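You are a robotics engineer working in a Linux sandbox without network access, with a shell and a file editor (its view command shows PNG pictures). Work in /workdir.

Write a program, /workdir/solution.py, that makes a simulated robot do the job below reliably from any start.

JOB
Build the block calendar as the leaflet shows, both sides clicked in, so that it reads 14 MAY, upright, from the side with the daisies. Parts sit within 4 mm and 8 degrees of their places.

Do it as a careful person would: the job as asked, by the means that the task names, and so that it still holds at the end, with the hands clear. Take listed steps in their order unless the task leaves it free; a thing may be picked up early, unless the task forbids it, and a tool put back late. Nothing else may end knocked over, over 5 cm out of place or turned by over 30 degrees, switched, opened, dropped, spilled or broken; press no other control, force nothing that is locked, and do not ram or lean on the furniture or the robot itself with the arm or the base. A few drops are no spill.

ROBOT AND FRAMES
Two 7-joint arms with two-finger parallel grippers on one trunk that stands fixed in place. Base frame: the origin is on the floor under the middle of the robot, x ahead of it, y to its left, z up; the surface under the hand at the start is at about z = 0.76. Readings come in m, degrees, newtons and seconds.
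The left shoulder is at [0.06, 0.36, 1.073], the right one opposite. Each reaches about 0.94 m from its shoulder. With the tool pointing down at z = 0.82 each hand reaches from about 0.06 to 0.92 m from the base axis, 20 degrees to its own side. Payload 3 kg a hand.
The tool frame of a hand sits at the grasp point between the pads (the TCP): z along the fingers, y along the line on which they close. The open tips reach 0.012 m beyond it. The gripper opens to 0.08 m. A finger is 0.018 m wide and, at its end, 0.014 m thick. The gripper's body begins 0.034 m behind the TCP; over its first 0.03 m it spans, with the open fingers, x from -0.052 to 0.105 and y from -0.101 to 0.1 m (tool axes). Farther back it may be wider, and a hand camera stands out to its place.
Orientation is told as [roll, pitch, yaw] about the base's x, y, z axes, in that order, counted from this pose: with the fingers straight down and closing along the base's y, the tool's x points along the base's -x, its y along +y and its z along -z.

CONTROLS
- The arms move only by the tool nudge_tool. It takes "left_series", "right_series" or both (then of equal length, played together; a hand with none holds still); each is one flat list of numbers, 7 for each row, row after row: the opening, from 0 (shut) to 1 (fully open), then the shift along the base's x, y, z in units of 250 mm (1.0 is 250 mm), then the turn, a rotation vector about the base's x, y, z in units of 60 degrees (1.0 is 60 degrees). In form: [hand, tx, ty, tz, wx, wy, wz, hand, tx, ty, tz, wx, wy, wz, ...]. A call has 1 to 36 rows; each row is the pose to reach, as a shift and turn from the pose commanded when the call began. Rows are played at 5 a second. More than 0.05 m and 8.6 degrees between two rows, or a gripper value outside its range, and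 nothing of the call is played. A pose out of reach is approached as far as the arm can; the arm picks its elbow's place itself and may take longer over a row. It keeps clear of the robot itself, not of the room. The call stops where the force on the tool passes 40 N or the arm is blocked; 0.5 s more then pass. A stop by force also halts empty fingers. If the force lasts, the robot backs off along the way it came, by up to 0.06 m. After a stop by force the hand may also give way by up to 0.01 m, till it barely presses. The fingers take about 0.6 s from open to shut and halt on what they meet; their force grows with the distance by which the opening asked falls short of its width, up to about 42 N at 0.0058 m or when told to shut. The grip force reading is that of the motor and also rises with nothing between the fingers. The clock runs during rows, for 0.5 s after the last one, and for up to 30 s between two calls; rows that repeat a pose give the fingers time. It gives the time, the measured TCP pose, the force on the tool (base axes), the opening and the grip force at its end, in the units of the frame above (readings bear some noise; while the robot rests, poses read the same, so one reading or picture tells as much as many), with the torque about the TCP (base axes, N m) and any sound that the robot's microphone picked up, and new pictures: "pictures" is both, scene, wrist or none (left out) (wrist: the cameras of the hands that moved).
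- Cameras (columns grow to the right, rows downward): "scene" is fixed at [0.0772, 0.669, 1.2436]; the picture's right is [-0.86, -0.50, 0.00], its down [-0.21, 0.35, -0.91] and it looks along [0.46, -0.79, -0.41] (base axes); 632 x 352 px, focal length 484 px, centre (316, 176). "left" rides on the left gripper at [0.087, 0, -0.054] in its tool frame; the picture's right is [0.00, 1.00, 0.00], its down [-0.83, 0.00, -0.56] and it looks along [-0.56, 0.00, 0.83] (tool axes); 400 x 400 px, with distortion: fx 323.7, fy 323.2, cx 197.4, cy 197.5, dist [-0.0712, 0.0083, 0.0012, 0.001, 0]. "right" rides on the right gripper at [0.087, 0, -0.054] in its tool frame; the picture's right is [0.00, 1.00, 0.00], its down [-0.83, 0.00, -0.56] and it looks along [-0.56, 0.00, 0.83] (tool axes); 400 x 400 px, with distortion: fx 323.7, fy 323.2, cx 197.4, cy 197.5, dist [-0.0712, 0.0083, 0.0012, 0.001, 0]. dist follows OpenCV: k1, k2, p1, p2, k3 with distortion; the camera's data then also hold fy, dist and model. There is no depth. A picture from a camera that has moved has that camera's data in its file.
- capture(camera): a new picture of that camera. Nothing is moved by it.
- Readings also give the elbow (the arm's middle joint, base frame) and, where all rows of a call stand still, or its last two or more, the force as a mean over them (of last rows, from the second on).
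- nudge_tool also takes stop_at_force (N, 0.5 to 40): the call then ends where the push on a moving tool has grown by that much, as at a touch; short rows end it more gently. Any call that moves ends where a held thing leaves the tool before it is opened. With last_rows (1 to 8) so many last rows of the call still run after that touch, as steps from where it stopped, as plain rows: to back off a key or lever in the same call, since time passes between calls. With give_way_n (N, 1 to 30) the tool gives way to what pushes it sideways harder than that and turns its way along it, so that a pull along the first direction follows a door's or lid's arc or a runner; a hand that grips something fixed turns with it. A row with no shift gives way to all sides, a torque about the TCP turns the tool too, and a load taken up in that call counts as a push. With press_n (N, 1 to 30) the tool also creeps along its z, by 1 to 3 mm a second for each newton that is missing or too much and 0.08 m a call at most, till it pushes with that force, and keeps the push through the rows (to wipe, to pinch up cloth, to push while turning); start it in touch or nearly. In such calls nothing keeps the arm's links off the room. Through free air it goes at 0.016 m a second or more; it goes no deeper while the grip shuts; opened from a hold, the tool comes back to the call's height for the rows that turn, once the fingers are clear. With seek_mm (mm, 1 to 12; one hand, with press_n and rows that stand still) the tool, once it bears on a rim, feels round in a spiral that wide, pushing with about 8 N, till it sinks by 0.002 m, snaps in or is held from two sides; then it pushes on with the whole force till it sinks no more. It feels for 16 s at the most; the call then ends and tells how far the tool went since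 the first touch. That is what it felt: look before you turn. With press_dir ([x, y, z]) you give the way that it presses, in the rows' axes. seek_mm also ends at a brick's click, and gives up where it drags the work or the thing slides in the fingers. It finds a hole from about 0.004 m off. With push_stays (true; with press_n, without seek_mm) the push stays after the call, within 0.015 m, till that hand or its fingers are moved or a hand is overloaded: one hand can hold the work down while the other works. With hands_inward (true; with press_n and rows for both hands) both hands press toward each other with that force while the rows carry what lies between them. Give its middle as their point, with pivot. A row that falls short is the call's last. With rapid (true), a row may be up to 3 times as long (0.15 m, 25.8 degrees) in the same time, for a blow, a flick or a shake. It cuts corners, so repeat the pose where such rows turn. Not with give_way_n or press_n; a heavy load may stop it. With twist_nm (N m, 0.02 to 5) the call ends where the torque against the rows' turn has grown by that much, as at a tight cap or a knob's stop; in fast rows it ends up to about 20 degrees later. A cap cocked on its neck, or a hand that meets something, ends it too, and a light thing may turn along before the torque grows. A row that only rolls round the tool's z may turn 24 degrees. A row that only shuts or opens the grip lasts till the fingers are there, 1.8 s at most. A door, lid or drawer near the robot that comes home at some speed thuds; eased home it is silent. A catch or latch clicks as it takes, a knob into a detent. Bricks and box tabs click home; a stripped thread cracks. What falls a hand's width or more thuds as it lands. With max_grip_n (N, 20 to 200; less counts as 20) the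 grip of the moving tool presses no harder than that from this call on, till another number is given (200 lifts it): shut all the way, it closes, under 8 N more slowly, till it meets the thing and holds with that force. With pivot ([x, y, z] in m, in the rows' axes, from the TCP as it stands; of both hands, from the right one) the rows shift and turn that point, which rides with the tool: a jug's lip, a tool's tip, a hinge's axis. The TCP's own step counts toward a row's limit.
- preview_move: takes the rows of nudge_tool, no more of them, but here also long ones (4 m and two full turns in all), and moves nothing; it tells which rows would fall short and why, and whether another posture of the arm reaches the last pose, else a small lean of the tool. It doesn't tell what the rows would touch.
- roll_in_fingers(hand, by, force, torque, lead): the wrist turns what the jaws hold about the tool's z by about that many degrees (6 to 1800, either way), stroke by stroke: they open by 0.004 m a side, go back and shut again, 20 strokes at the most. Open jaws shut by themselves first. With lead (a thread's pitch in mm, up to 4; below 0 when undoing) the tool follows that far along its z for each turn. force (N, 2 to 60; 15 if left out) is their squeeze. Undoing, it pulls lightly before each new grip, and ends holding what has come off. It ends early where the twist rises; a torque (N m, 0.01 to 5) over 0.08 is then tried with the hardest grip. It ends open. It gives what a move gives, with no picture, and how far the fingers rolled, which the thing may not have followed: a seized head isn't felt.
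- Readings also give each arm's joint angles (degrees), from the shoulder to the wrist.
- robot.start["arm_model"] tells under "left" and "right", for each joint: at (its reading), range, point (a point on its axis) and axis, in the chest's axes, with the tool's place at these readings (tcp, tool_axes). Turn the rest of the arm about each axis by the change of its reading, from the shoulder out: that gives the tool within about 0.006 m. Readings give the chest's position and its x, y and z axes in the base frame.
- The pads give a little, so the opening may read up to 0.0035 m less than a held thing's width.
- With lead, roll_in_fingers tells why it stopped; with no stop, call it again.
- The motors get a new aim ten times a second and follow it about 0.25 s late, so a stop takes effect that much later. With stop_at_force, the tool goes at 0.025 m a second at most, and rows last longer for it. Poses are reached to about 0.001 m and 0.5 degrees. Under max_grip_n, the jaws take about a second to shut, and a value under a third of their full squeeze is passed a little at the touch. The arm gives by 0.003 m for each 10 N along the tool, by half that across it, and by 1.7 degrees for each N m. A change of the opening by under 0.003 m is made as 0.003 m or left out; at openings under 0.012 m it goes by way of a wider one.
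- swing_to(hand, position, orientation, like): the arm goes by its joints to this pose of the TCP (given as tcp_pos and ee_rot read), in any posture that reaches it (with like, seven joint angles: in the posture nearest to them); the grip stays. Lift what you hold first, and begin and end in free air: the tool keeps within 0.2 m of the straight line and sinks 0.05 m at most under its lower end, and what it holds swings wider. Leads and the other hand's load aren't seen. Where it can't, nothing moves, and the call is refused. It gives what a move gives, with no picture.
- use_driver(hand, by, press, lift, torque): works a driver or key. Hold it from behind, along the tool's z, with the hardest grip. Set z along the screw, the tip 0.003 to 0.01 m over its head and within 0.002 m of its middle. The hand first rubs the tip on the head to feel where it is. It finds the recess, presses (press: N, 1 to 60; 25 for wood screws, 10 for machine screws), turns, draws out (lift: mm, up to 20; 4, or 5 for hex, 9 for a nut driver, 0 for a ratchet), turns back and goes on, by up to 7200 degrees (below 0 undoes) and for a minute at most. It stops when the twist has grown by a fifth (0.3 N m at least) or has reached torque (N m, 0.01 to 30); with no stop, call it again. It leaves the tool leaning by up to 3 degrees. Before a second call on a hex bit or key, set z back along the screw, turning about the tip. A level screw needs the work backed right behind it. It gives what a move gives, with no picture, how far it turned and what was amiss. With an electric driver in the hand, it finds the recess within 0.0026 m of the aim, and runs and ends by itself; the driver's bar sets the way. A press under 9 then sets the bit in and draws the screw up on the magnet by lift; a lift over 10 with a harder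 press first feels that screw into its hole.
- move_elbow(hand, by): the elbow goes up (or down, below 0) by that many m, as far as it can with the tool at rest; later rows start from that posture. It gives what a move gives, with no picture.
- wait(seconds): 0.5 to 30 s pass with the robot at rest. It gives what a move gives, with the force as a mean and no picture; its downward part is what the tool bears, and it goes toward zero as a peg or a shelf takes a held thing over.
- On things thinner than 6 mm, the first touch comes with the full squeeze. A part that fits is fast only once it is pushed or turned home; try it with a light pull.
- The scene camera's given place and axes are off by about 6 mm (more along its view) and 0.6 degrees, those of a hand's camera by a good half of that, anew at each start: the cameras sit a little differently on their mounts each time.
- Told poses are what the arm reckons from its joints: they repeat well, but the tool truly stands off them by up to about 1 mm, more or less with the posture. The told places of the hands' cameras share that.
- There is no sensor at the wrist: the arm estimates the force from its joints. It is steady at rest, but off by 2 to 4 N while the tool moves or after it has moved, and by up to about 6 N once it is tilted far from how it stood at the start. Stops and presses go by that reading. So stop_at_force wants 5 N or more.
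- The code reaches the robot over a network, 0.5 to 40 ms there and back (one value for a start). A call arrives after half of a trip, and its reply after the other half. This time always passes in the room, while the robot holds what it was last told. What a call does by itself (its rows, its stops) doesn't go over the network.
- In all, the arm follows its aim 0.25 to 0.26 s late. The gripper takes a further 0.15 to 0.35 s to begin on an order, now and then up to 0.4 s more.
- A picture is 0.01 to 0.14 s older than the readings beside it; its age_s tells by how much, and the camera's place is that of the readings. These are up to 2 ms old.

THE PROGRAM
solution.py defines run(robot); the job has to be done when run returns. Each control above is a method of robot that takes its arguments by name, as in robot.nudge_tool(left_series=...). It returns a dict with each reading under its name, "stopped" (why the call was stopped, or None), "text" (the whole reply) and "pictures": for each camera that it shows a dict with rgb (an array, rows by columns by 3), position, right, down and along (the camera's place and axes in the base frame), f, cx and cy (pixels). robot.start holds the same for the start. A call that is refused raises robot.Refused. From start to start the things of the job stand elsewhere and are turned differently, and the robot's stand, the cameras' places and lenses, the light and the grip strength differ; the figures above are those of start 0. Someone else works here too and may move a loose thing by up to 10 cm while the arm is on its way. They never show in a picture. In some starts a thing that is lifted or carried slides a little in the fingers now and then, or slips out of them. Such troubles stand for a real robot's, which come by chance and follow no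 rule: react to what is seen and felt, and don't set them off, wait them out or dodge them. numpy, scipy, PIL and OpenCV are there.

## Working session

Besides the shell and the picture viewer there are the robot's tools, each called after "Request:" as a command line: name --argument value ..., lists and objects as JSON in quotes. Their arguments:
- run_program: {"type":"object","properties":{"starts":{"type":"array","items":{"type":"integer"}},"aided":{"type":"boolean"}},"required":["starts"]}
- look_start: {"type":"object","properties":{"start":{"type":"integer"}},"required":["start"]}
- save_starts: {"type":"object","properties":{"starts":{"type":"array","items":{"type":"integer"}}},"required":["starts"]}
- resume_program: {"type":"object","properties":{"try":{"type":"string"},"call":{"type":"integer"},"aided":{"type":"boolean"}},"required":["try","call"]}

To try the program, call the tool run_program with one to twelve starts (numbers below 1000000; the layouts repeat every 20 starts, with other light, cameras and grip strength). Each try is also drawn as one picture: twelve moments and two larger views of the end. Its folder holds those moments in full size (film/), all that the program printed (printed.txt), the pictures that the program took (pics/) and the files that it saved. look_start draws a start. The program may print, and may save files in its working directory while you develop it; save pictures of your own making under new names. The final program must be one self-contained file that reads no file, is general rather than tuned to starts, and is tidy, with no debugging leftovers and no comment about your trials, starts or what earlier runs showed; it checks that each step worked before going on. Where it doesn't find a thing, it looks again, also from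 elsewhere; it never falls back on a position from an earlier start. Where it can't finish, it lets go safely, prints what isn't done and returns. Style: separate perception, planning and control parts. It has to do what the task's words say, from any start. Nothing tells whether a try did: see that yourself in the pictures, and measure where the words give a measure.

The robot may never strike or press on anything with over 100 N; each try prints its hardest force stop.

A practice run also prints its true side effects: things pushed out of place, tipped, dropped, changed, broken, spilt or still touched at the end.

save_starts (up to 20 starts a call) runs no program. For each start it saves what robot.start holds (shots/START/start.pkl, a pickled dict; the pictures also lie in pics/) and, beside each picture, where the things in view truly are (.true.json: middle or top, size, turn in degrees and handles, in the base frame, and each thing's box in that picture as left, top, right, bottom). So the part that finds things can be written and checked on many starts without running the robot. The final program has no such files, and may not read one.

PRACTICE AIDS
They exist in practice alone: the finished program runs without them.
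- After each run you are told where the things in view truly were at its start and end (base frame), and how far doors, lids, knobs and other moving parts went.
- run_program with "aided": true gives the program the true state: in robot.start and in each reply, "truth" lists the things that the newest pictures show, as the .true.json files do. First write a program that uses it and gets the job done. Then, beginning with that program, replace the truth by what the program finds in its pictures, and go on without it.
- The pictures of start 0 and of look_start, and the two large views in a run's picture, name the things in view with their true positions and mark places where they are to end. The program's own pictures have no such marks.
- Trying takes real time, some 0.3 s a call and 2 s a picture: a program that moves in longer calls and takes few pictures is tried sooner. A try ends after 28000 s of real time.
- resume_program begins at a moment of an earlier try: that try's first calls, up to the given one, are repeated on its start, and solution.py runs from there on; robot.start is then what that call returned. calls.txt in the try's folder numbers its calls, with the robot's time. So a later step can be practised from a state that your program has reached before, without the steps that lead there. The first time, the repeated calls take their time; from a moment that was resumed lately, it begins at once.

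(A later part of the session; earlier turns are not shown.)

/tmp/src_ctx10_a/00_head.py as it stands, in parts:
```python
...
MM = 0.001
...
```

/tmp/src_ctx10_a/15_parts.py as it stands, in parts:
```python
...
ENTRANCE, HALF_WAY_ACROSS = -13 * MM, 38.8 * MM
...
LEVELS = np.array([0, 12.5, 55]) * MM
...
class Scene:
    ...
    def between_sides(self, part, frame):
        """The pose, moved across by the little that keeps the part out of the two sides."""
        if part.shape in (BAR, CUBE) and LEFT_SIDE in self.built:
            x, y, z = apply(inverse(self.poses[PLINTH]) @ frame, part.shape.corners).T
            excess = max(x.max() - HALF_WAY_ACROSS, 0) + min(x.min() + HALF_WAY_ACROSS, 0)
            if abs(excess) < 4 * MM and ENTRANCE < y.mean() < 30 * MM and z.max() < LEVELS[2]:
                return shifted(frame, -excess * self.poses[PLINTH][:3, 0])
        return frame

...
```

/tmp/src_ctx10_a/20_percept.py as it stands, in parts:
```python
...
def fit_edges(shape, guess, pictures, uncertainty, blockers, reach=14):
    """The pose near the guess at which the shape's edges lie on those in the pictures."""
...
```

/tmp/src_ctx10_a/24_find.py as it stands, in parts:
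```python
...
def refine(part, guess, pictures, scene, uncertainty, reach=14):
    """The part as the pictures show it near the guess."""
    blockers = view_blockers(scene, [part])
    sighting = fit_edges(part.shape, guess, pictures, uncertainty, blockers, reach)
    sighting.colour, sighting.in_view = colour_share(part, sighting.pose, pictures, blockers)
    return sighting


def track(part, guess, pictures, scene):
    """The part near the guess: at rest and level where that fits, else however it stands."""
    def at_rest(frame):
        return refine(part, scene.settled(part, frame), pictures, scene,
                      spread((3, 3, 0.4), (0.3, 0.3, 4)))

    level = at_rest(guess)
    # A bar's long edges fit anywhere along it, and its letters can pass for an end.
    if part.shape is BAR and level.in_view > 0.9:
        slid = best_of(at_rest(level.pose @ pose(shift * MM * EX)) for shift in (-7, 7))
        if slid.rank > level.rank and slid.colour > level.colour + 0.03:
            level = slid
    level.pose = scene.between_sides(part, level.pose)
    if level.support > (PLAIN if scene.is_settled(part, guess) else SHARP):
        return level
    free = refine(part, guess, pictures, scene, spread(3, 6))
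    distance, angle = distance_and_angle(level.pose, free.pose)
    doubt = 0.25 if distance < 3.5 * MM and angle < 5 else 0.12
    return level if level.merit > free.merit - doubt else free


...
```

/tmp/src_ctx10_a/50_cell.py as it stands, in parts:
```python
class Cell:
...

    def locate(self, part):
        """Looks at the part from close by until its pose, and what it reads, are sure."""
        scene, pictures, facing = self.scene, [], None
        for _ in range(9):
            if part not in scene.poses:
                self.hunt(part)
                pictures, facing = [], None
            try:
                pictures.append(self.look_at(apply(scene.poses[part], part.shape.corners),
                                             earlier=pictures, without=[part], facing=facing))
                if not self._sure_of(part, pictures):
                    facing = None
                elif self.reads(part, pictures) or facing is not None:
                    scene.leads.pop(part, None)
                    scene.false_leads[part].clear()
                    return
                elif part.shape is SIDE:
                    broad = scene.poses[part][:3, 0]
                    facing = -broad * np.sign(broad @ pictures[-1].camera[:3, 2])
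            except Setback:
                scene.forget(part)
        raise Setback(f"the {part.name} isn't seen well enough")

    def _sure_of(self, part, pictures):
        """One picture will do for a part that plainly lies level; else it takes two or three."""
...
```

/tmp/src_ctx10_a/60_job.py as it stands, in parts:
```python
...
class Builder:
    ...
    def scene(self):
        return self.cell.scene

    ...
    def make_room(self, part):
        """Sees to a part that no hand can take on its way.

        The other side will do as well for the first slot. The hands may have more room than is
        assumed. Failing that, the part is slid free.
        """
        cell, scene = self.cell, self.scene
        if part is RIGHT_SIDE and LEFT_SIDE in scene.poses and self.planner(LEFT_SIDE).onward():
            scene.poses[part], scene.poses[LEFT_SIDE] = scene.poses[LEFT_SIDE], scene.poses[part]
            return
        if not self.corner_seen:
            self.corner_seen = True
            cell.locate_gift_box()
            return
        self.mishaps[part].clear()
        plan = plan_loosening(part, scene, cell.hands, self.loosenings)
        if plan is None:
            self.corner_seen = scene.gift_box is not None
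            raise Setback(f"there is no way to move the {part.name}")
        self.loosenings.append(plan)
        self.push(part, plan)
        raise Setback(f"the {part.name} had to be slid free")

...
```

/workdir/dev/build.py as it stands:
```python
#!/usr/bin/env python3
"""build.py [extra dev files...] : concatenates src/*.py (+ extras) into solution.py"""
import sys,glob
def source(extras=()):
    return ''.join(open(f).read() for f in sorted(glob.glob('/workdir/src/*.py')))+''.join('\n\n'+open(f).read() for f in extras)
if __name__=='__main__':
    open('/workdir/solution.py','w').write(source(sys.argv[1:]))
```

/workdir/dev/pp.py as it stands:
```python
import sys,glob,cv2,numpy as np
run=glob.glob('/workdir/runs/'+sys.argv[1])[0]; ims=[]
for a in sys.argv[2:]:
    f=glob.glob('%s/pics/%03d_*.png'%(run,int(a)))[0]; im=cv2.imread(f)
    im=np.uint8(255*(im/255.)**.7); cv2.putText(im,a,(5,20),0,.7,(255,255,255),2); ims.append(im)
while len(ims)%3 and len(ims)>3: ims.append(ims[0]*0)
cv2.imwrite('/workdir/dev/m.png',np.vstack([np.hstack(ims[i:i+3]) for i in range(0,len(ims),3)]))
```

View /workdir/dev/m.png

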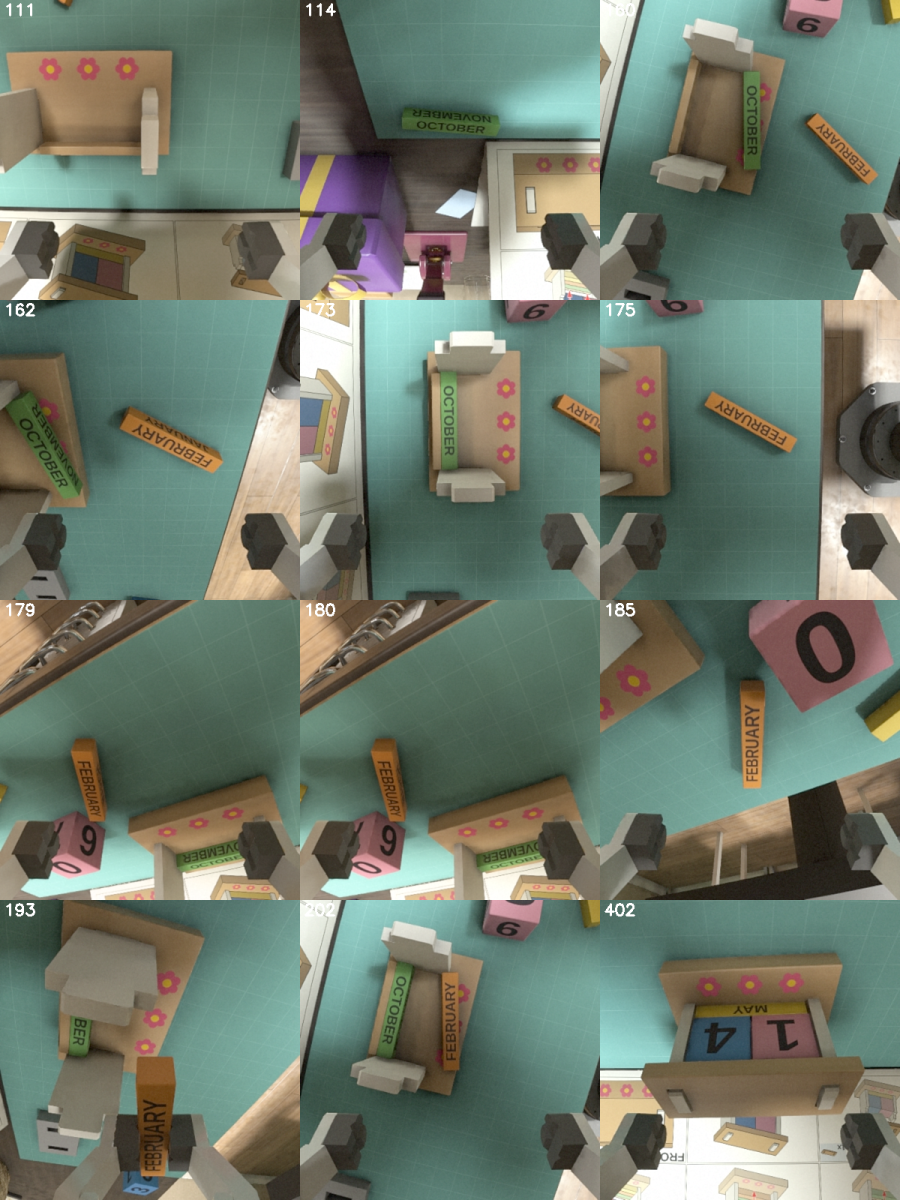

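```bash
cd /workdir && cp -r src /tmp/src_ctx11_a && python3 - <<'E'
import re
def sub(f,old,new):
    s=open(f).read(); assert s.count(old)==1,(f,old,s.count(old)); open(f,'w').write(s.replace(old,new))
sub('src/15_parts.py','''            if abs(excess) < 4 * MM and ENTRANCE < y.mean() < 30 * MM and z.max() < LEVELS[2]:
''','''            most = 14 * MM if y.min() > ENTRANCE else 4 * MM
            if abs(excess) < most and ENTRANCE < y.mean() < 30 * MM and z.max() < LEVELS[2]:
''')
sub('src/24_find.py','''    level.pose = scene.between_sides(part, level.pose)
''','')
sub('src/24_find.py','''    sighting = fit_edges(part.shape, guess, pictures, uncertainty, blockers, reach)
''','''    sighting = fit_edges(part.shape, guess, pictures, uncertainty, blockers, reach)
    sighting.pose = scene.between_sides(part, sighting.pose)
''')
sub('src/50_cell.py','''    def locate(self, part):
''','''    def locate(self, part, views=1):
''')
sub('src/50_cell.py','''                if not self._sure_of(part, pictures):
''','''                if not self._sure_of(part, pictures) or len(pictures) < views:
''')
sub('src/60_job.py','''            self.corner_seen = scene.gift_box is not None
''','''            self.corner_seen = scene.gift_box is not None
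            cell.locate(part, views=2)
''')
sub('src/60_job.py','''        assumed. Failing that, the part is slid free.
''','''        assumed. Failing that, the part is slid free, or at least looked at from another side.
''')
E
grep -n "^ENTRANCE\|^LEVELS\|^HALF_WAY" src/*.py; python3 dev/off176.py; grep -n "locate" dev/trace.py dev/resume.py; cat dev/mk.sh dev/mkc.sh
```

```text
src/15_parts.py:79:ENTRANCE, HALF_WAY_ACROSS = -13 * MM, 38.8 * MM
src/15_parts.py:82:LEVELS = np.array([0, 12.5, 55]) * MM
[0.577 0.108 0.782]
237 cal 0.89 0.86 [0.58  0.106 0.782] y sup 0.83 col 0.98 view 1.00 merit 0.83   0.4   0.0  -0.0  -0.0   0.2   0.1
      found sup 1.00 col 0.99 rank 1.52 vs 1.42   0.6  -0.1   1.0   1.9   2.5 -180.0
      level sup 0.83 col 0.98 rank 1.42 vs 1.42   0.5   0.0  -0.0  -0.3  -0.0 -179.9
239 cal 0.92 0.85 [0.579 0.106 0.781] y sup 1.00 col 0.96 view 1.00 merit 1.00   0.1   0.4  -0.0   0.0   0.1   0.2
      found sup 1.00 col 0.96 rank 1.47 vs 1.57   0.5   0.4  -0.0  -2.3   1.0 -178.5
      level sup 1.00 col 0.96 rank 1.58 vs 1.57   0.3   0.3   0.0  -0.2   0.1 -179.8
246 cal 0.92 0.86 [0.579 0.106 0.781] y sup 0.95 col 0.97 view 1.00 merit 0.95  -0.1   0.3  -0.0   0.0   0.1   0.1
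      found sup 0.91 col 0.98 rank 1.38 vs 1.53  -0.8   0.3  -0.0  -0.3   0.5 -179.7
      level sup 0.95 col 0.97 rank 1.53 vs 1.53  -0.1   0.3  -0.0  -0.2   0.1 -179.9
247 cal 0.93 0.90 [0.579 0.106 0.781] y sup 0.95 col 0.97 view 1.00 merit 0.95  -0.1   0.3  -0.0   0.0   0.1   0.2
      found sup 0.95 col 0.97 rank 1.43 vs 1.53  -0.7   0.4  -0.1  -0.4   0.8 -179.7
      level sup 0.94 col 0.97 rank 1.52 vs 1.53  -0.0   0.3   0.0  -0.1   0.1 -179.8
248 cal 0.94 0.90 [0.579 0.106 0.781] y sup 0.96 col 0.97 view 1.00 merit 0.96  -0.0   0.3   0.0   0.0   0.1   0.1
      found sup 0.96 col 0.98 rank 1.44 vs 1.54  -0.8   0.2   0.1  -0.1   0.6 -179.9
      level sup 0.96 col 0.97 rank 1.54 vs 1.54  -0.0   0.3   0.0  -0.1   0.1 -179.9
249 cal 0.92 0.87 [0.579 0.106 0.781] y sup 0.90 col 0.96 view 1.00 merit 0.90  -0.1   0.3   0.0   0.0   0.1   0.1
      found sup 0.95 col 0.97 rank 1.42 vs 1.48  -0.8   0.2   0.1  -0.2   0.8 -179.8
      level sup 0.90 col 0.97 rank 1.48 vs 1.48  -0.1   0.3  -0.0  -0.1   0.1 -179.9
251 cal 0.92 0.88 [0.579 0.106 0.781] y sup 0.93 col 0.96 view 1.00 merit 0.93  -0.1   0.3   0.0   0.0   0.1   0.1
      found sup 0.93 col 0.97 rank 1.40 vs 1.51  -0.7   0.7  -0.4  -0.8   1.0 -179.5
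      level sup 0.93 col 0.97 rank 1.51 vs 1.51  -0.1   0.3  -0.0  -0.1   0.0 -179.9
252 cal 0.92 0.87 [0.579 0.106 0.781] y sup 0.94 col 0.97 view 1.00 merit 0.94  -0.1   0.3  -0.0   0.0   0.1   0.1
      found sup 0.90 col 0.97 rank 1.38 vs 1.52  -0.8   0.2   0.1  -0.2   0.7 -179.8
      level sup 0.94 col 0.97 rank 1.52 vs 1.52  -0.1   0.3  -0.0  -0.1   0.1 -179.9
253 cal 0.93 0.89 [0.579 0.106 0.781] y sup 0.95 col 0.96 view 1.00 merit 0.95  -0.0   0.3   0.0   0.0   0.1   0.2
      found sup 0.95 col 0.97 rank 1.42 vs 1.53  -0.8   0.2   0.1  -0.2   0.6 -179.8
      level sup 0.99 col 0.97 rank 1.57 vs 1.53  -0.1   0.3  -0.0  -0.1   0.1 -179.9
cd /workdir; python3 dev/build.py dev/logrobot.py dev/trace.py && python3 -m pyflakes solution.py 2>/dev/null | head; python3 -c "import ast;ast.parse(open('/workdir/solution.py').read())"
cd /workdir; echo "CHAOS_P=${1:-0.5}; CHAOS_SEED=${2:-0}" > /tmp/chaos_cfg.py; python3 dev/build.py dev/logrobot.py dev/trace.py /tmp/chaos_cfg.py dev/chaos.py; python3 -c "import ast;ast.parse(open('/workdir/solution.py').read())"
```

```bash
cd /workdir && python3 dev/build.py && python3 dev/unused.py; awk 'length>100' solution.py | head -3; grep -n "open(\|pickle\|truth\|TODO\|debug" solution.py | head; head -30 solution.py; cp solution.py /tmp/solution_054.py; cp -r src /tmp/src_ctx11_b
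```

```text
unused def run
UNDEFINED look_at CLOSE_UP
"""Builds the block calendar so that it reads 14 MAY from the side with the daisies.

Geometry    poses, the parts' shapes and their places in the calendar
Perception  finds the parts by colour and fits their edges in the hand cameras' pictures
Planning    chooses hands, grasps, viewpoints and paths that are in reach and clear
Control     moves the arms, grips and presses
Job         the leaflet's steps in order, each one checked before the next

Lengths are in metres and angles in degrees. A pose is a 4 x 4 matrix in the base frame.
"""
import collections
import contextlib
import copy
import functools
import itertools

import cv2
import numpy as np
from scipy.spatial import KDTree
from scipy.spatial.transform import Rotation

MM = 0.001
EX, EY, EZ = np.eye(3)


# ======================================================================================
# Geometry
# ======================================================================================

def pose(position=(0, 0, 0), rotation=None):
```

Request:
run_program --starts '[183,184,185,186,187,188,189,190,196,201,202,211]' --aided false

```text
start 183: the program ran to its end; ended at 587 s after 290 calls; force stops 0; side effects: none; picture: runs/054_start183/film.png
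truly, at the start (base frame, m): green month bar middle [0.73, -0.102, 0.772], turned 60.0 degrees; orange month bar middle [0.69, -0.005, 0.772], turned -53.0 degrees; yellow month bar middle [0.545, -0.083, 0.772], turned -56.0 degrees; pink date cube middle [0.657, 0.208, 0.785], turned 41.0 degrees; blue date cube middle [0.655, 0.392, 0.785], turned 167.0 degrees; calendar roof middle [0.57, 0.06, 0.771], turned -90.0 degrees; calendar side middle [0.715, 0.333, 0.809], turned -90.0 degrees; calendar side middle [0.715, 0.287, 0.809], turned -90.0 degrees; box lid middle [0.87, -0.26, 0.857], turned -90.0 degrees; calendar plinth middle [0.677, 0.11, 0.78], turned -90.0 degrees; teal work board middle [0.645, 0.11, 0.77], turned -90.0 degrees; gift box middle [0.87, -0.26, 0.808], turned -90.0 degrees; long marker cap middle [0.871, 0.432, 0.775], turned 83.0 degrees; blue card offcut middle [0.91, -0.121, 0.76], turned -28.0 degrees; calendar leaflet middle [0.876, 0.109, 0.893], turned -90.0 degrees; lemon print bag clip lever middle [0.878, 0.532, 0.781], turned to -0.0 degrees (shut 0.0, open 20.0)
truly, at the end (base frame, m): yellow month bar middle [0.675, 0.105, 0.788], turned -89.0 degrees; pink date cube middle [0.687, 0.124, 0.813], turned -89.0 degrees; blue date cube middle [0.688, 0.086, 0.813], turned -89.0 degrees; calendar roof middle [0.687, 0.105, 0.842], turned -89.0 degrees; calendar side middle [0.686, 0.148, 0.811], turned -89.0 degrees; calendar side middle [0.688, 0.062, 0.811], turned -89.0 degrees
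truly, parts that move: lemon print bag clip lever turns from 0 (shut) to 20 (open) degrees: -0 at the start, -0 to -0 on the way, -0 at the end; top right drawer cabinet drawer slides from 0 (shut) to 315 (open) mm: 0 at the start, 0 to 0 on the way, 0 at the end; embosser lever turns from -22 (shut) to 2 (open) degrees: -22 at the start, -22 to -22 on the way, -22 at the end; grey floral bag clip lever turns from 0 (shut) to 20 (open) degrees: -0 at the start, -0 to -0 on the way, -0 at the end; second right drawer cabinet drawer slides from 0 (shut) to 315 (open) mm: 0 at the start, 0 to 0 on the way, 0 at the end
The right side is in its place.
The left side is in its place.
Trying again: the green bar isn't where it was.
The green bar is in its place.
The orange bar is in its place.
The yellow bar is in its place.
The pink cube is in its place.
The blue cube is in its place.
The roof is in its place.
The calendar is built and reads 14 MAY.

start 184: the program ran to its end; ended at 537 s after 267 calls; force stops 0; side effects: none; picture: runs/054_start184/film.png
truly, at the start (base frame, m): green month bar middle [0.584, -0.325, 0.772], turned -84.0 degrees; orange month bar middle [0.587, -0.207, 0.772], turned -85.0 degrees; yellow month bar middle [0.728, -0.276, 0.772], turned 50.0 degrees; pink date cube middle [0.697, 0.14, 0.785], turned 149.0 degrees; blue date cube middle [0.604, 0.252, 0.785], turned -42.0 degrees; calendar roof middle [0.62, -0.09, 0.771], turned -90.0 degrees; calendar side middle [0.765, 0.183, 0.809], turned -90.0 degrees; calendar side middle [0.765, 0.137, 0.809], turned -90.0 degrees; teal work board middle [0.695, -0.04, 0.77], turned -90.0 degrees; calendar plinth middle [0.727, -0.04, 0.78], turned -90.0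 degrees
truly, at the end (base frame, m): yellow month bar middle [0.728, -0.038, 0.788], turned -90.0 degrees; pink date cube middle [0.74, -0.019, 0.813], turned -90.0 degrees; blue date cube middle [0.74, -0.058, 0.813], turned -90.0 degrees; calendar roof middle [0.739, -0.039, 0.842], turned -90.0 degrees; calendar side middle [0.74, 0.004, 0.811], turned -90.0 degrees; calendar side middle [0.74, -0.082, 0.811], turned -90.0 degrees
truly, parts that move: lemon print bag clip lever turns from 0 (shut) to 20 (open) degrees: -0 at the start, -0 to -0 on the way, -0 at the end; top right drawer cabinet drawer slides from 0 (shut) to 315 (open) mm: 0 at the start, 0 to 0 on the way, 0 at the end; grey floral bag clip lever turns from 0 (shut) to 20 (open) degrees: -0 at the start, -0 to -0 on the way, -0 at the end; embosser lever turns from -22 (shut) to 2 (open) degrees: -22 at the start, -22 to -22 on the way, -22 at the end; second right drawer cabinet drawer slides from 0 (shut) to 315 (open) mm: 0 at the start, 0 to 0 on the way, 0 at the end
The right side is in its place.
The left side is in its place.
The green bar is in its place.
The orange bar is in its place.
The yellow bar is in its place.
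The pink cube is in its place.
The blue cube is in its place.
The roof is in its place.
The calendar is built and reads 14 MAY.

start 185: the program ran to its end; ended at 490 s after 254 calls; force stops 0; side effects: none; picture: runs/054_start185/film.png
truly, at the start (base frame, m): green month bar middle [0.683, -0.141, 0.772], turned 38.0 degrees; orange month bar middle [0.615, -0.052, 0.772], turned -32.0 degrees; yellow month bar middle [0.695, -0.055, 0.772], turned 60.0 degrees; pink date cube middle [0.647, 0.417, 0.785], turned -12.0 degrees; blue date cube middle [0.659, 0.284, 0.785], turned -15.0 degrees; calendar roof middle [0.59, 0.075, 0.771], turned -88.0 degrees; calendar side middle [0.765, 0.333, 0.809], turned -90.0 degrees; calendar side middle [0.765, 0.287, 0.809], turned -90.0 degrees; teal work board middle [0.695, 0.11, 0.77], turned -90.0 degrees; calendar plinth middle [0.727, 0.11, 0.78], turned -90.0 degrees; box lid middle [0.92, -0.26, 0.857], turned -90.0 degrees; gift box middle [0.92, -0.26, 0.808], turned -90.0 degrees
truly, at the end (base frame, m): orange month bar middle [0.74, 0.108, 0.788], turned -89.0 degrees; yellow month bar middle [0.728, 0.108, 0.788], turned -89.0 degrees; pink date cube middle [0.74, 0.128, 0.813], turned -89.0 degrees; blue date cube middle [0.74, 0.089, 0.813], turned -89.0 degrees; calendar roof middle [0.74, 0.109, 0.842], turned -89.0 degrees; calendar side middle [0.739, 0.151, 0.811], turned -89.0 degrees; calendar side middle [0.741, 0.066, 0.811], turned -89.0 degrees
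truly, parts that move: lemon print bag clip lever turns from 0 (shut) to 20 (open) degrees: -0 at the start, -0 to -0 on the way, -0 at the end; top right drawer cabinet drawer slides from 0 (shut) to 315 (open) mm: 0 at the start, 0 to 0 on the way, 0 at the end; embosser lever turns from -22 (shut) to 2 (open) degrees: -22 at the start, -22 to -22 on the way, -22 at the end; second right drawer cabinet drawer slides from 0 (shut) to 315 (open) mm: 0 at the start, 0 to 0 on the way, 0 at the end; biscuit clip lever turns from 0 (shut) to 16 (open) degrees: -0 at the start, -0 to -0 on the way, -0 at the end
The right side is in its place.
The left side is in its place.
The green bar is in its place.
The orange bar is in its place.
The yellow bar is in its place.
The pink cube is in its place.
The blue cube is in its place.
The roof is in its place.
The calendar is built and reads 14 MAY.

start 186: the program ran to its end; ended at 540 s after 273 calls; force stops 0; side effects: none; picture: runs/054_start186/film.png
truly, at the start (base frame, m): green month bar middle [0.546, -0.272, 0.772], turned 71.0 degrees; orange month bar middle [0.616, -0.282, 0.772], turned -40.0 degrees; yellow month bar middle [0.62, -0.18, 0.772], turned -40.0 degrees; pink date cube middle [0.48, -0.217, 0.785], turned 91.0 degrees; blue date cube middle [0.481, 0.231, 0.785], turned 0.0 degrees; calendar roof middle [0.519, -0.006, 0.771], turned -114.0 degrees; calendar side middle [0.665, 0.183, 0.809], turned -90.0 degrees; calendar side middle [0.665, 0.137, 0.809], turned -90.0 degrees; box lid middle [0.82, -0.41, 0.857], turned -90.0 degrees; calendar leaflet middle [0.826, -0.041, 0.893], turned -90.0 degrees; calendar plinth middle [0.627, -0.04, 0.78], turned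 -90.0 degrees; gift box middle [0.82, -0.41, 0.808], turned -90.0 degrees; blue card offcut middle [0.86, -0.27, 0.76], turned -28.0 degrees; teal work board middle [0.595, -0.04, 0.77], turned -90.0 degrees; embosser lever middle [0.99, -0.31, 0.822], turned to -22.0 degrees (shut -22.0, open 2.0)
truly, at the end (base frame, m): green month bar middle [0.652, -0.044, 0.788], turned 90.0 degrees; orange month bar middle [0.639, -0.044, 0.788], turned -90.0 degrees; yellow month bar middle [0.627, -0.044, 0.788], turned -90.0 degrees; pink date cube middle [0.639, -0.024, 0.813], turned -90.0 degrees; blue date cube middle [0.639, -0.063, 0.813], turned -90.0 degrees; calendar roof middle [0.639, -0.044, 0.842], turned -90.0 degrees; calendar side middle [0.639, -0.087, 0.811], turned -90.0 degrees
truly, parts that move: embosser lever turns from -22 (shut) to 2 (open) degrees: -22 at the start, -22 to -22 on the way, -22 at the end; lemon print bag clip lever turns from 0 (shut) to 20 (open) degrees: -0 at the start, -0 to -0 on the way, -0 at the end; top right drawer cabinet drawer slides from 0 (shut) to 315 (open) mm: 0 at the start, 0 to 0 on the way, 0 at the end; grey floral bag clip lever turns from 0 (shut) to 20 (open) degrees: -0 at the start, -0 to -0 on the way, -0 at the end; correction tape supply reel turns from 0 (shut) to 360 (open) degrees: -0 at the start, -0 to -0 on the way, -0 at the end
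The right side is in its place.
The left side is in its place.
The green bar is in its place.
The orange bar is in its place.
The yellow bar is in its place.
The pink cube is in its place.
The blue cube is in its place.
The roof is in its place.
The calendar is built and reads 14 MAY.

start 187: the program ran to its end; ended at 559 s after 276 calls; force stops 0; side effects: none; picture: runs/054_start187/film.png
truly, at the start (base frame, m): green month bar middle [0.634, 0.042, 0.772], turned -47.0 degrees; orange month bar middle [0.766, -0.2, 0.772], turned -177.0 degrees; yellow month bar middle [0.661, -0.303, 0.772], turned 75.0 degrees; pink date cube middle [0.637, 0.12, 0.785], turned 136.0 degrees; blue date cube middle [0.681, 0.243, 0.785], turned -177.0 degrees; calendar roof middle [0.641, -0.18, 0.771], turned 59.0 degrees; calendar side middle [0.765, 0.183, 0.809], turned -90.0 degrees; calendar side middle [0.765, 0.137, 0.809], turned -90.0 degrees; calendar plinth middle [0.727, -0.04, 0.78], turned -90.0 degrees; teal work board middle [0.695, -0.04, 0.77], turned -90.0 degrees; calendar leaflet middle [0.926, -0.041, 0.893], turned -90.0 degrees; box lid middle [0.92, -0.41, 0.857], turned -90.0 degrees
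truly, at the end (base frame, m): pink date cube middle [0.739, -0.022, 0.813], turned -89.0 degrees; blue date cube middle [0.74, -0.061, 0.813], turned -89.0 degrees; calendar roof middle [0.739, -0.041, 0.842], turned 91.0 degrees; calendar side middle [0.738, 0.001, 0.811], turned -89.0 degrees; calendar side middle [0.74, -0.084, 0.811], turned -89.0 degrees
truly, parts that move: lemon print bag clip lever turns from 0 (shut) to 20 (open) degrees: -0 at the start, -0 to -0 on the way, -0 at the end; top right drawer cabinet drawer slides from 0 (shut) to 315 (open) mm: 0 at the start, 0 to 0 on the way, 0 at the end; embosser lever turns from -22 (shut) to 2 (open) degrees: -22 at the start, -22 to -22 on the way, -22 at the end; second right drawer cabinet drawer slides from 0 (shut) to 315 (open) mm: 0 at the start, 0 to 0 on the way, 0 at the end; biscuit clip lever turns from 0 (shut) to 16 (open) degrees: -0 at the start, -0 to -0 on the way, -0 at the end; crystal pen top turns from 0 (shut) to 180 (open) degrees: -0 at the start, -0 to -0 on the way, -0 at the end
The right side is in its place.
The left side is in its place.
The green bar is in its place.
The orange bar is in its place.
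The yellow bar is in its place.
The pink cube is in its place.
The blue cube is in its place.
The roof is in its place.
The calendar is built and reads 14 MAY.

start 188: the program ran to its end; ended at 624 s after 315 calls; force stops 0; side effects: none; picture: runs/054_start188/film.png
truly, at the start (base frame, m): green month bar middle [0.652, -0.359, 0.772], turned 111.0 degrees; orange month bar middle [0.788, -0.332, 0.772], turned 110.0 degrees; yellow month bar middle [0.724, -0.333, 0.772], turned -56.0 degrees; pink date cube middle [0.801, -0.221, 0.785], turned 139.0 degrees; blue date cube middle [0.742, 0.212, 0.785], turned 90.0 degrees; calendar roof middle [0.672, -0.105, 0.771], turned 97.0 degrees; calendar side middle [0.815, 0.133, 0.809], turned -90.0 degrees; calendar side middle [0.815, 0.087, 0.809], turned -90.0 degrees; teal work board middle [0.745, -0.09, 0.77], turned -90.0 degrees; calendar plinth middle [0.777, -0.09, 0.78], turned -90.0 degrees
truly, at the end (base frame, m): yellow month bar middle [0.775, -0.097, 0.788], turned -89.0 degrees; pink date cube middle [0.787, -0.076, 0.813], turned -89.0 degrees; blue date cube middle [0.788, -0.115, 0.813], turned -89.0 degrees; calendar roof middle [0.788, -0.097, 0.842], turned 91.0 degrees; calendar side middle [0.786, -0.053, 0.811], turned -89.0 degrees; calendar side middle [0.788, -0.139, 0.811], turned -89.0 degrees
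truly, parts that move: lemon print bag clip lever turns from 0 (shut) to 20 (open) degrees: -0 at the start, -0 to -0 on the way, -0 at the end; top right drawer cabinet drawer slides from 0 (shut) to 315 (open) mm: 0 at the start, 0 to 0 on the way, 0 at the end; embosser lever turns from -22 (shut) to 2 (open) degrees: -22 at the start, -22 to -22 on the way, -22 at the end; grey floral bag clip lever turns from 0 (shut) to 20 (open) degrees: -0 at the start, -0 to -0 on the way, -0 at the end; second right drawer cabinet drawer slides from 0 (shut) to 315 (open) mm: 0 at the start, 0 to 0 on the way, 0 at the end; biscuit clip lever turns from 0 (shut) to 16 (open) degrees: -0 at the start, -0 to -0 on the way, -0 at the end
The right side is in its place.
The left side is in its place.
The green bar is in its place.
The orange bar is in its place.
The yellow bar is in its place.
The pink cube is in its place.
Trying again: the blue cube isn't where it was.
The blue cube is in its place.
The roof is in its place.
The calendar is built and reads 14 MAY.

start 189: the program ran to its end; ended at 615 s after 317 calls; force stops 0; side effects: none; picture: runs/054_start189/film.png
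truly, at the start (base frame, m): green month bar middle [0.702, -0.273, 0.772], turned -150.0 degrees; orange month bar middle [0.744, -0.129, 0.772], turned 80.0 degrees; yellow month bar middle [0.613, -0.211, 0.772], turned -72.0 degrees; pink date cube middle [0.589, -0.098, 0.785], turned -3.0 degrees; blue date cube middle [0.7, 0.259, 0.785], turned 96.0 degrees; calendar roof middle [0.674, -0.174, 0.771], turned 89.0 degrees; calendar side middle [0.715, 0.183, 0.809], turned -90.0 degrees; calendar side middle [0.715, 0.137, 0.809], turned -90.0 degrees; box lid middle [0.87, -0.41, 0.857], turned -90.0 degrees; lemon print bag clip lever middle [0.878, 0.382, 0.781], turned to -0.0 degrees (shut 0.0, open 20.0); grey floral bag clip lever middle [0.87, 0.418, 0.781], turned to -0.0 degrees (shut 0.0, open 20.0); lemon print bag clip middle [0.88, 0.383, 0.775], turned -69.0 degrees; teal work board middle [0.645, -0.04, 0.77], turned -90.0 degrees; calendar plinth middle [0.677, -0.04, 0.78], turned -90.0 degrees; lilac crystal pen middle [0.905, 0.298, 0.774], turned 85.0 degrees; gift box middle [0.87, -0.41, 0.808], turned -90.0 degrees
truly, at the end (base frame, m): yellow month bar middle [0.677, -0.046, 0.788], turned -88.0 degrees; pink date cube middle [0.688, -0.026, 0.813], turned -88.0 degrees; blue date cube middle [0.691, -0.064, 0.813], turned -87.0 degrees; calendar roof middle [0.689, -0.045, 0.842], turned 93.0 degrees; calendar side middle [0.688, -0.002, 0.811], turned -88.0 degrees
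truly, parts that move: lemon print bag clip lever turns from 0 (shut) to 20 (open) degrees: -0 at the start, -0 to -0 on the way, -0 at the end; grey floral bag clip lever turns from 0 (shut) to 20 (open) degrees: -0 at the start, -0 to -0 on the way, -0 at the end; top right drawer cabinet drawer slides from 0 (shut) to 315 (open) mm: 0 at the start, 0 to 0 on the way, 0 at the end; second right drawer cabinet drawer slides from 0 (shut) to 315 (open) mm: 0 at the start, 0 to 0 on the way, 0 at the end; embosser lever turns from -22 (shut) to 2 (open) degrees: -22 at the start, -22 to -22 on the way, -22 at the end
The right side is in its place.
The left side is in its place.
The green bar is in its place.
The orange bar is in its place.
The yellow bar is in its place.
The pink cube is in its place.
Trying again: the blue cube slipped out of the fingers.
Trying again: the blue cube isn't where it was.
The blue cube is in its place.
Trying again: the roof slipped out of the fingers.
The roof is in its place.
The calendar is built and reads 14 MAY.

start 190: the program ran to its end; ended at 518 s after 269 calls; force stops 0; side effects: none; picture: runs/054_start190/film.png
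truly, at the start (base frame, m): green month bar middle [0.695, -0.359, 0.772], turned -56.0 degrees; orange month bar middle [0.59, -0.115, 0.772], turned -93.0 degrees; yellow month bar middle [0.717, -0.249, 0.772], turned -153.0 degrees; pink date cube middle [0.59, 0.049, 0.785], turned -73.0 degrees; blue date cube middle [0.646, -0.069, 0.785], turned 151.0 degrees; calendar roof middle [0.609, -0.277, 0.771], turned 105.0 degrees; calendar side middle [0.765, 0.133, 0.809], turned -90.0 degrees; calendar side middle [0.765, 0.087, 0.809], turned -90.0 degrees; calendar plinth middle [0.727, -0.09, 0.78], turned -90.0 degrees; teal work board middle [0.695, -0.09, 0.77], turned -90.0 degrees; long marker cap middle [0.921, 0.232, 0.775], turned 83.0 degrees
truly, at the end (base frame, m): orange month bar middle [0.74, -0.092, 0.788], turned -90.0 degrees; yellow month bar middle [0.728, -0.093, 0.788], turned -90.0 degrees; pink date cube middle [0.741, -0.073, 0.813], turned -89.0 degrees; blue date cube middle [0.74, -0.111, 0.813], turned -89.0 degrees; calendar roof middle [0.74, -0.093, 0.842], turned 90.0 degrees; calendar side middle [0.74, -0.049, 0.811], turned -89.0 degrees; calendar side middle [0.74, -0.135, 0.811], turned -90.0 degrees
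truly, parts that move: lemon print bag clip lever turns from 0 (shut) to 20 (open) degrees: -0 at the start, -0 to -0 on the way, -0 at the end; top right drawer cabinet drawer slides from 0 (shut) to 315 (open) mm: 0 at the start, 0 to 0 on the way, 0 at the end; embosser lever turns from -22 (shut) to 2 (open) degrees: -22 at the start, -22 to -22 on the way, -22 at the end; biscuit clip lever turns from 0 (shut) to 16 (open) degrees: -0 at the start, -0 to -0 on the way, -0 at the end; second right drawer cabinet drawer slides from 0 (shut) to 315 (open) mm: 0 at the start, 0 to 0 on the way, 0 at the end
The right side is in its place.
The left side is in its place.
The green bar is in its place.
The orange bar is in its place.
The yellow bar is in its place.
The pink cube is in its place.
The blue cube is in its place.
The roof is in its place.
The calendar is built and reads 14 MAY.

start 196: the program ran to its end; ended at 1086 s after 567 calls; force stops 0; side effects: none; picture: runs/054_start196/film.png
truly, at the start (base frame, m): green month bar middle [0.447, -0.179, 0.772], turned -81.0 degrees; orange month bar middle [0.512, 0.017, 0.772], turned 100.0 degrees; yellow month bar middle [0.579, -0.195, 0.772], turned 135.0 degrees; pink date cube middle [0.557, 0.392, 0.785], turned -43.0 degrees; blue date cube middle [0.585, -0.01, 0.785], turned 130.0 degrees; calendar roof middle [0.47, 0.134, 0.771], turned -127.0 degrees; calendar side middle [0.615, 0.333, 0.809], turned -90.0 degrees; calendar side middle [0.615, 0.287, 0.809], turned -90.0 degrees; box lid middle [0.77, -0.26, 0.857], turned -90.0 degrees; teal work board middle [0.545, 0.11, 0.77], turned -90.0 degrees; calendar plinth middle [0.577, 0.11, 0.78], turned -90.0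 degrees; gift box middle [0.77, -0.26, 0.808], turned -90.0 degrees; calendar leaflet middle [0.776, 0.109, 0.893], turned -90.0 degrees; blue card offcut middle [0.81, -0.12, 0.76], turned -28.0 degrees
truly, at the end (base frame, m): blue date cube middle [0.588, 0.094, 0.813], turned -91.0 degrees; calendar roof middle [0.589, 0.112, 0.842], turned -92.0 degrees; calendar side middle [0.59, 0.156, 0.811], turned 88.0 degrees; calendar side middle [0.587, 0.07, 0.811], turned -92.0 degrees; lemon print bag clip lever middle [0.778, 0.532, 0.781], turned to -0.0 degrees (shut 0.0, open 20.0); floral pocket mirror middle [0.741, 0.655, 0.765], turned -130.0 degrees
truly, parts that move: lemon print bag clip lever turns from 0 (shut) to 20 (open) degrees: -0 at the start, -0 to -0 on the way, -0 at the end; biscuit clip lever turns from 0 (shut) to 16 (open) degrees: -0 at the start, -0 to -0 on the way, -0 at the end; top right drawer cabinet drawer slides from 0 (shut) to 315 (open) mm: 0 at the start, 0 to 0 on the way, 0 at the end; embosser lever turns from -22 (shut) to 2 (open) degrees: -22 at the start, -22 to -22 on the way, -22 at the end; second right drawer cabinet drawer slides from 0 (shut) to 315 (open) mm: 0 at the start, 0 to 0 on the way, 0 at the end; third right drawer cabinet drawer slides from 0 (shut) to 315 (open) mm: 0 at the start, 0 to 0 on the way, 0 at the end
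The right side is in its place.
Trying again: the left side isn't seen well enough.
Trying again: the left side isn't seen well enough.
Trying again: the left side isn't seen well enough.
Trying again: the left side isn't seen well enough.
Trying again: the left side isn't seen well enough.
Trying again: the left side isn't seen well enough.
Trying again: the left side isn't seen well enough.
Trying again: the left side isn't seen well enough.
Trying again: the left side slipped out of the fingers.
The left side is in its place.
The green bar is in its place.
Trying again: the orange bar isn't where it was.
The orange bar is in its place.
The yellow bar is in its place.
The pink cube is in its place.
The blue cube is in its place.
The roof is in its place.
The calendar is built and reads 14 MAY.

start 201: the program ran to its end; ended at 576 s after 289 calls; force stops 0; side effects: none; picture: runs/054_start201/film.png
truly, at the start (base frame, m): green month bar middle [0.644, -0.269, 0.772], turned 106.0 degrees; orange month bar middle [0.774, -0.223, 0.772], turned 69.0 degrees; yellow month bar middle [0.721, -0.116, 0.772], turned -140.0 degrees; pink date cube middle [0.7, 0.287, 0.785], turned -34.0 degrees; blue date cube middle [0.728, 0.118, 0.785], turned 49.0 degrees; calendar roof middle [0.625, 0.014, 0.771], turned -75.0 degrees; calendar side middle [0.765, 0.233, 0.809], turned -90.0 degrees; calendar side middle [0.765, 0.187, 0.809], turned -90.0 degrees; teal work board middle [0.695, 0.01, 0.77], turned -90.0 degrees; calendar plinth middle [0.727, 0.01, 0.78], turned -90.0 degrees; box lid middle [0.92, -0.36, 0.857], turned -90.0 degrees; gift box middle [0.92, -0.36, 0.808], turned -90.0 degrees
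truly, at the end (base frame, m): yellow month bar middle [0.723, 0.011, 0.788], turned -91.0 degrees; pink date cube middle [0.735, 0.031, 0.813], turned -90.0 degrees; blue date cube middle [0.735, -0.008, 0.813], turned -90.0 degrees; calendar roof middle [0.734, 0.012, 0.842], turned -91.0 degrees; calendar side middle [0.735, 0.054, 0.811], turned -91.0 degrees; calendar side middle [0.735, -0.031, 0.811], turned -91.0 degrees
truly, parts that move: lemon print bag clip lever turns from 0 (shut) to 20 (open) degrees: -0 at the start, -0 to -0 on the way, -0 at the end; top right drawer cabinet drawer slides from 0 (shut) to 315 (open) mm: 0 at the start, 0 to 0 on the way, 0 at the end; second right drawer cabinet drawer slides from 0 (shut) to 315 (open) mm: 0 at the start, 0 to 0 on the way, 0 at the end; grey floral bag clip lever turns from 0 (shut) to 20 (open) degrees: -0 at the start, -0 to -0 on the way, -0 at the end
The right side is in its place.
The left side is in its place.
The green bar is in its place.
The orange bar is in its place.
Trying again: the yellow bar slipped out of the fingers.
The yellow bar is in its place.
The pink cube is in its place.
The blue cube is in its place.
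The roof is in its place.
The calendar is built and reads 14 MAY.

start 202: the program ran to its end; ended at 556 s after 272 calls; force stops 0; side effects: none; picture: runs/054_start202/film.png
truly, at the start (base frame, m): green month bar middle [0.749, -0.284, 0.772], turned 83.0 degrees; orange month bar middle [0.573, -0.041, 0.772], turned -29.0 degrees; yellow month bar middle [0.572, -0.196, 0.772], turned 115.0 degrees; pink date cube middle [0.632, -0.149, 0.785], turned 95.0 degrees; blue date cube middle [0.596, 0.227, 0.785], turned -105.0 degrees; calendar roof middle [0.581, -0.336, 0.771], turned -2.0 degrees; calendar side middle [0.715, 0.183, 0.809], turned -90.0 degrees; calendar side middle [0.715, 0.137, 0.809], turned -90.0 degrees; teal work board middle [0.645, -0.04, 0.77], turned -90.0 degrees; calendar plinth middle [0.677, -0.04, 0.78], turned -90.0 degrees; box lid middle [0.87, -0.41, 0.857], turned -90.0 degrees
truly, at the end (base frame, m): yellow month bar middle [0.676, -0.043, 0.788], turned -90.0 degrees; pink date cube middle [0.689, -0.023, 0.813], turned -90.0 degrees; blue date cube middle [0.689, -0.062, 0.813], turned -90.0 degrees; calendar roof middle [0.688, -0.042, 0.842], turned 90.0 degrees; calendar side middle [0.688, 0.001, 0.811], turned -90.0 degrees; calendar side middle [0.689, -0.085, 0.811], turned -90.0 degrees
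truly, parts that move: lemon print bag clip lever turns from 0 (shut) to 20 (open) degrees: -0 at the start, -0 to -0 on the way, -0 at the end; top right drawer cabinet drawer slides from 0 (shut) to 315 (open) mm: 0 at the start, 0 to 0 on the way, 0 at the end; grey floral bag clip lever turns from 0 (shut) to 20 (open) degrees: -0 at the start, -0 to -0 on the way, -0 at the end; embosser lever turns from -22 (shut) to 2 (open) degrees: -22 at the start, -22 to -22 on the way, -22 at the end; biscuit clip lever turns from 0 (shut) to 16 (open) degrees: -0 at the start, -0 to -0 on the way, -0 at the end; second right drawer cabinet drawer slides from 0 (shut) to 315 (open) mm: 0 at the start, 0 to 0 on the way, 0 at the end
The right side is in its place.
The left side is in its place.
The green bar is in its place.
The orange bar is in its place.
The yellow bar is in its place.
The pink cube is in its place.
The blue cube is in its place.
The roof is in its place.
The calendar is built and reads 14 MAY.

start 211: the program ran to its end; ended at 693 s after 344 calls; force stops 0; side effects: none; picture: runs/054_start211/film.png
truly, at the start (base frame, m): green month bar middle [0.489, -0.289, 0.772], turned 38.0 degrees; orange month bar middle [0.595, -0.246, 0.772], turned -105.0 degrees; yellow month bar middle [0.555, -0.178, 0.772], turned -168.0 degrees; pink date cube middle [0.544, 0.237, 0.785], turned 60.0 degrees; blue date cube middle [0.466, 0.07, 0.785], turned 126.0 degrees; calendar roof middle [0.47, -0.09, 0.771], turned -90.0 degrees; calendar side middle [0.615, 0.183, 0.809], turned -90.0 degrees; calendar side middle [0.615, 0.137, 0.809], turned -90.0 degrees; teal work board middle [0.545, -0.04, 0.77], turned -90.0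 degrees; calendar plinth middle [0.577, -0.04, 0.78], turned -90.0 degrees; calendar leaflet middle [0.776, -0.041, 0.893], turned -90.0 degrees; lilac crystal pen middle [0.805, 0.298, 0.774], turned 85.0 degrees; white pencil middle [0.825, 0.287, 0.774], turned 83.0 degrees; lemon print bag clip lever middle [0.777, 0.382, 0.781], turned to -0.0 degrees (shut 0.0, open 20.0); lemon print bag clip middle [0.78, 0.383, 0.775], turned -69.0 degrees; black twin marker middle [0.836, 0.274, 0.775], turned 83.0 degrees
truly, at the end (base frame, m): yellow month bar middle [0.575, -0.042, 0.788], turned -90.0 degrees; pink date cube middle [0.587, -0.022, 0.813], turned -89.0 degrees; blue date cube middle [0.586, -0.06, 0.813], turned -89.0 degrees; calendar roof middle [0.586, -0.041, 0.842], turned -90.0 degrees; calendar side middle [0.587, 0.002, 0.811], turned -90.0 degrees; calendar side middle [0.587, -0.084, 0.811], turned -89.0 degrees; box lid middle [0.77, -0.41, 0.857], turned -90.0 degrees; floral pocket mirror middle [0.741, 0.505, 0.765], turned -130.0 degrees; gift box middle [0.77, -0.41, 0.808], turned -90.0 degrees
truly, parts that move: lemon print bag clip lever turns from 0 (shut) to 20 (open) degrees: -0 at the start, -0 to -0 on the way, -0 at the end; biscuit clip lever turns from 0 (shut) to 16 (open) degrees: -0 at the start, -0 to -0 on the way, -0 at the end; top right drawer cabinet drawer slides from 0 (shut) to 315 (open) mm: 0 at the start, 0 to 0 on the way, 0 at the end; second right drawer cabinet drawer slides from 0 (shut) to 315 (open) mm: 0 at the start, 0 to 0 on the way, 0 at the end; embosser lever turns from -22 (shut) to 2 (open) degrees: -22 at the start, -22 to -22 on the way, -22 at the end; crystal pen top turns from 0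 (shut) to 180 (open) degrees: -0 at the start, -0 to -0 on the way, -0 at the end; third right drawer cabinet drawer slides from 0 (shut) to 315 (open) mm: 0 at the start, 0 to 0 on the way, 0 at the end; correction tape supply reel turns from 0 (shut) to 360 (open) degrees: -0 at the start, -0 to -0 on the way, -0 at the end
The right side is in its place.
The left side is in its place.
Trying again: the green bar isn't where it was.
The green bar is in its place.
The orange bar is in its place.
The yellow bar is in its place.
Trying again: the pink cube slipped out of the fingers.
Trying again: the pink cube slipped out of the fingers.
The pink cube is in its place.
The blue cube is in its place.
The roof is in its place.
The calendar is built and reads 14 MAY.
```

```bash
cd /workdir; ls runs/054_start196/pics | grep png | sort -n | sed -n 24,110p | sed 's/.png//' | tr '\n' ' '; echo; sed -n 58,100p runs/054_start196/calls.txt | tr '\n' ';'; python3 dev/pp.py 054_start196 $(ls runs/054_start196/pics | grep png | sort -n | sed -n 27,38p | sed 's/_.*//' | tr '\n' ' ')
```

```text
061_right 067_left 077_left 090_left 093_left 095_left 097_left 098_left 101_left 106_left 108_left 111_left 113_left 115_left 116_left 119_left 121_left 123_left 124_left 127_left 129_left 131_left 132_left 135_left 137_left 139_left 141_left 144_left 146_left 147_left 149_left 151_left 154_left 155_left 157_left 159_left 161_left 164_left 166_left 168_left 169_left 171_left 174_left 176_left 178_left 180_left 183_left 184_left 186_left 188_left 190_left 191_left 194_left 196_left 198_left 200_left 202_left 205_left 206_left 208_left 213_left 215_left 217_left 219_left 221_left 222_left 225_left 227_left 229_left 231_left 233_left 235_left 236_left 239_left 241_left 243_left 244_left 246_left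 248_left 250_left 253_left 255_left 257_left 258_left 259_left 261_left 263_left 
58 113.5 s nudge_tool;59 115.6 s nudge_tool;60 120.5 s nudge_tool;61 120.6 s capture;62 123.8 s nudge_tool;63 125.5 s nudge_tool;64 127.2 s nudge_tool;65 129.1 s nudge_tool;66 131.9 s nudge_tool;67 133.1 s nudge_tool;68 134.0 s nudge_tool;69 136.9 s nudge_tool;70 138.4 s nudge_tool;71 139.3 s nudge_tool;72 139.4 s capture;73 143.8 s nudge_tool;74 143.8 s capture;75 147.4 s nudge_tool;76 147.4 s capture;77 150.9 s nudge_tool;78 150.9 s capture;79 151.9 s capture;80 155.2 s nudge_tool;81 155.3 s capture;82 158.8 s nudge_tool;83 163.3 s swing_to;84 167.7 s nudge_tool;85 167.7 s capture;86 170.0 s nudge_tool;87 170.1 s capture;88 175.8 s nudge_tool;89 175.8 s capture;90 178.4 s nudge_tool;91 178.4 s capture;92 181.2 s nudge_tool;93 181.2 s capture;94 182.4 s capture;95 186.2 s nudge_tool;96 186.2 s capture;97 189.3 s nudge_tool;98 189.4 s capture;99 192.1 s nudge_tool;100 192.2 s capture;
```

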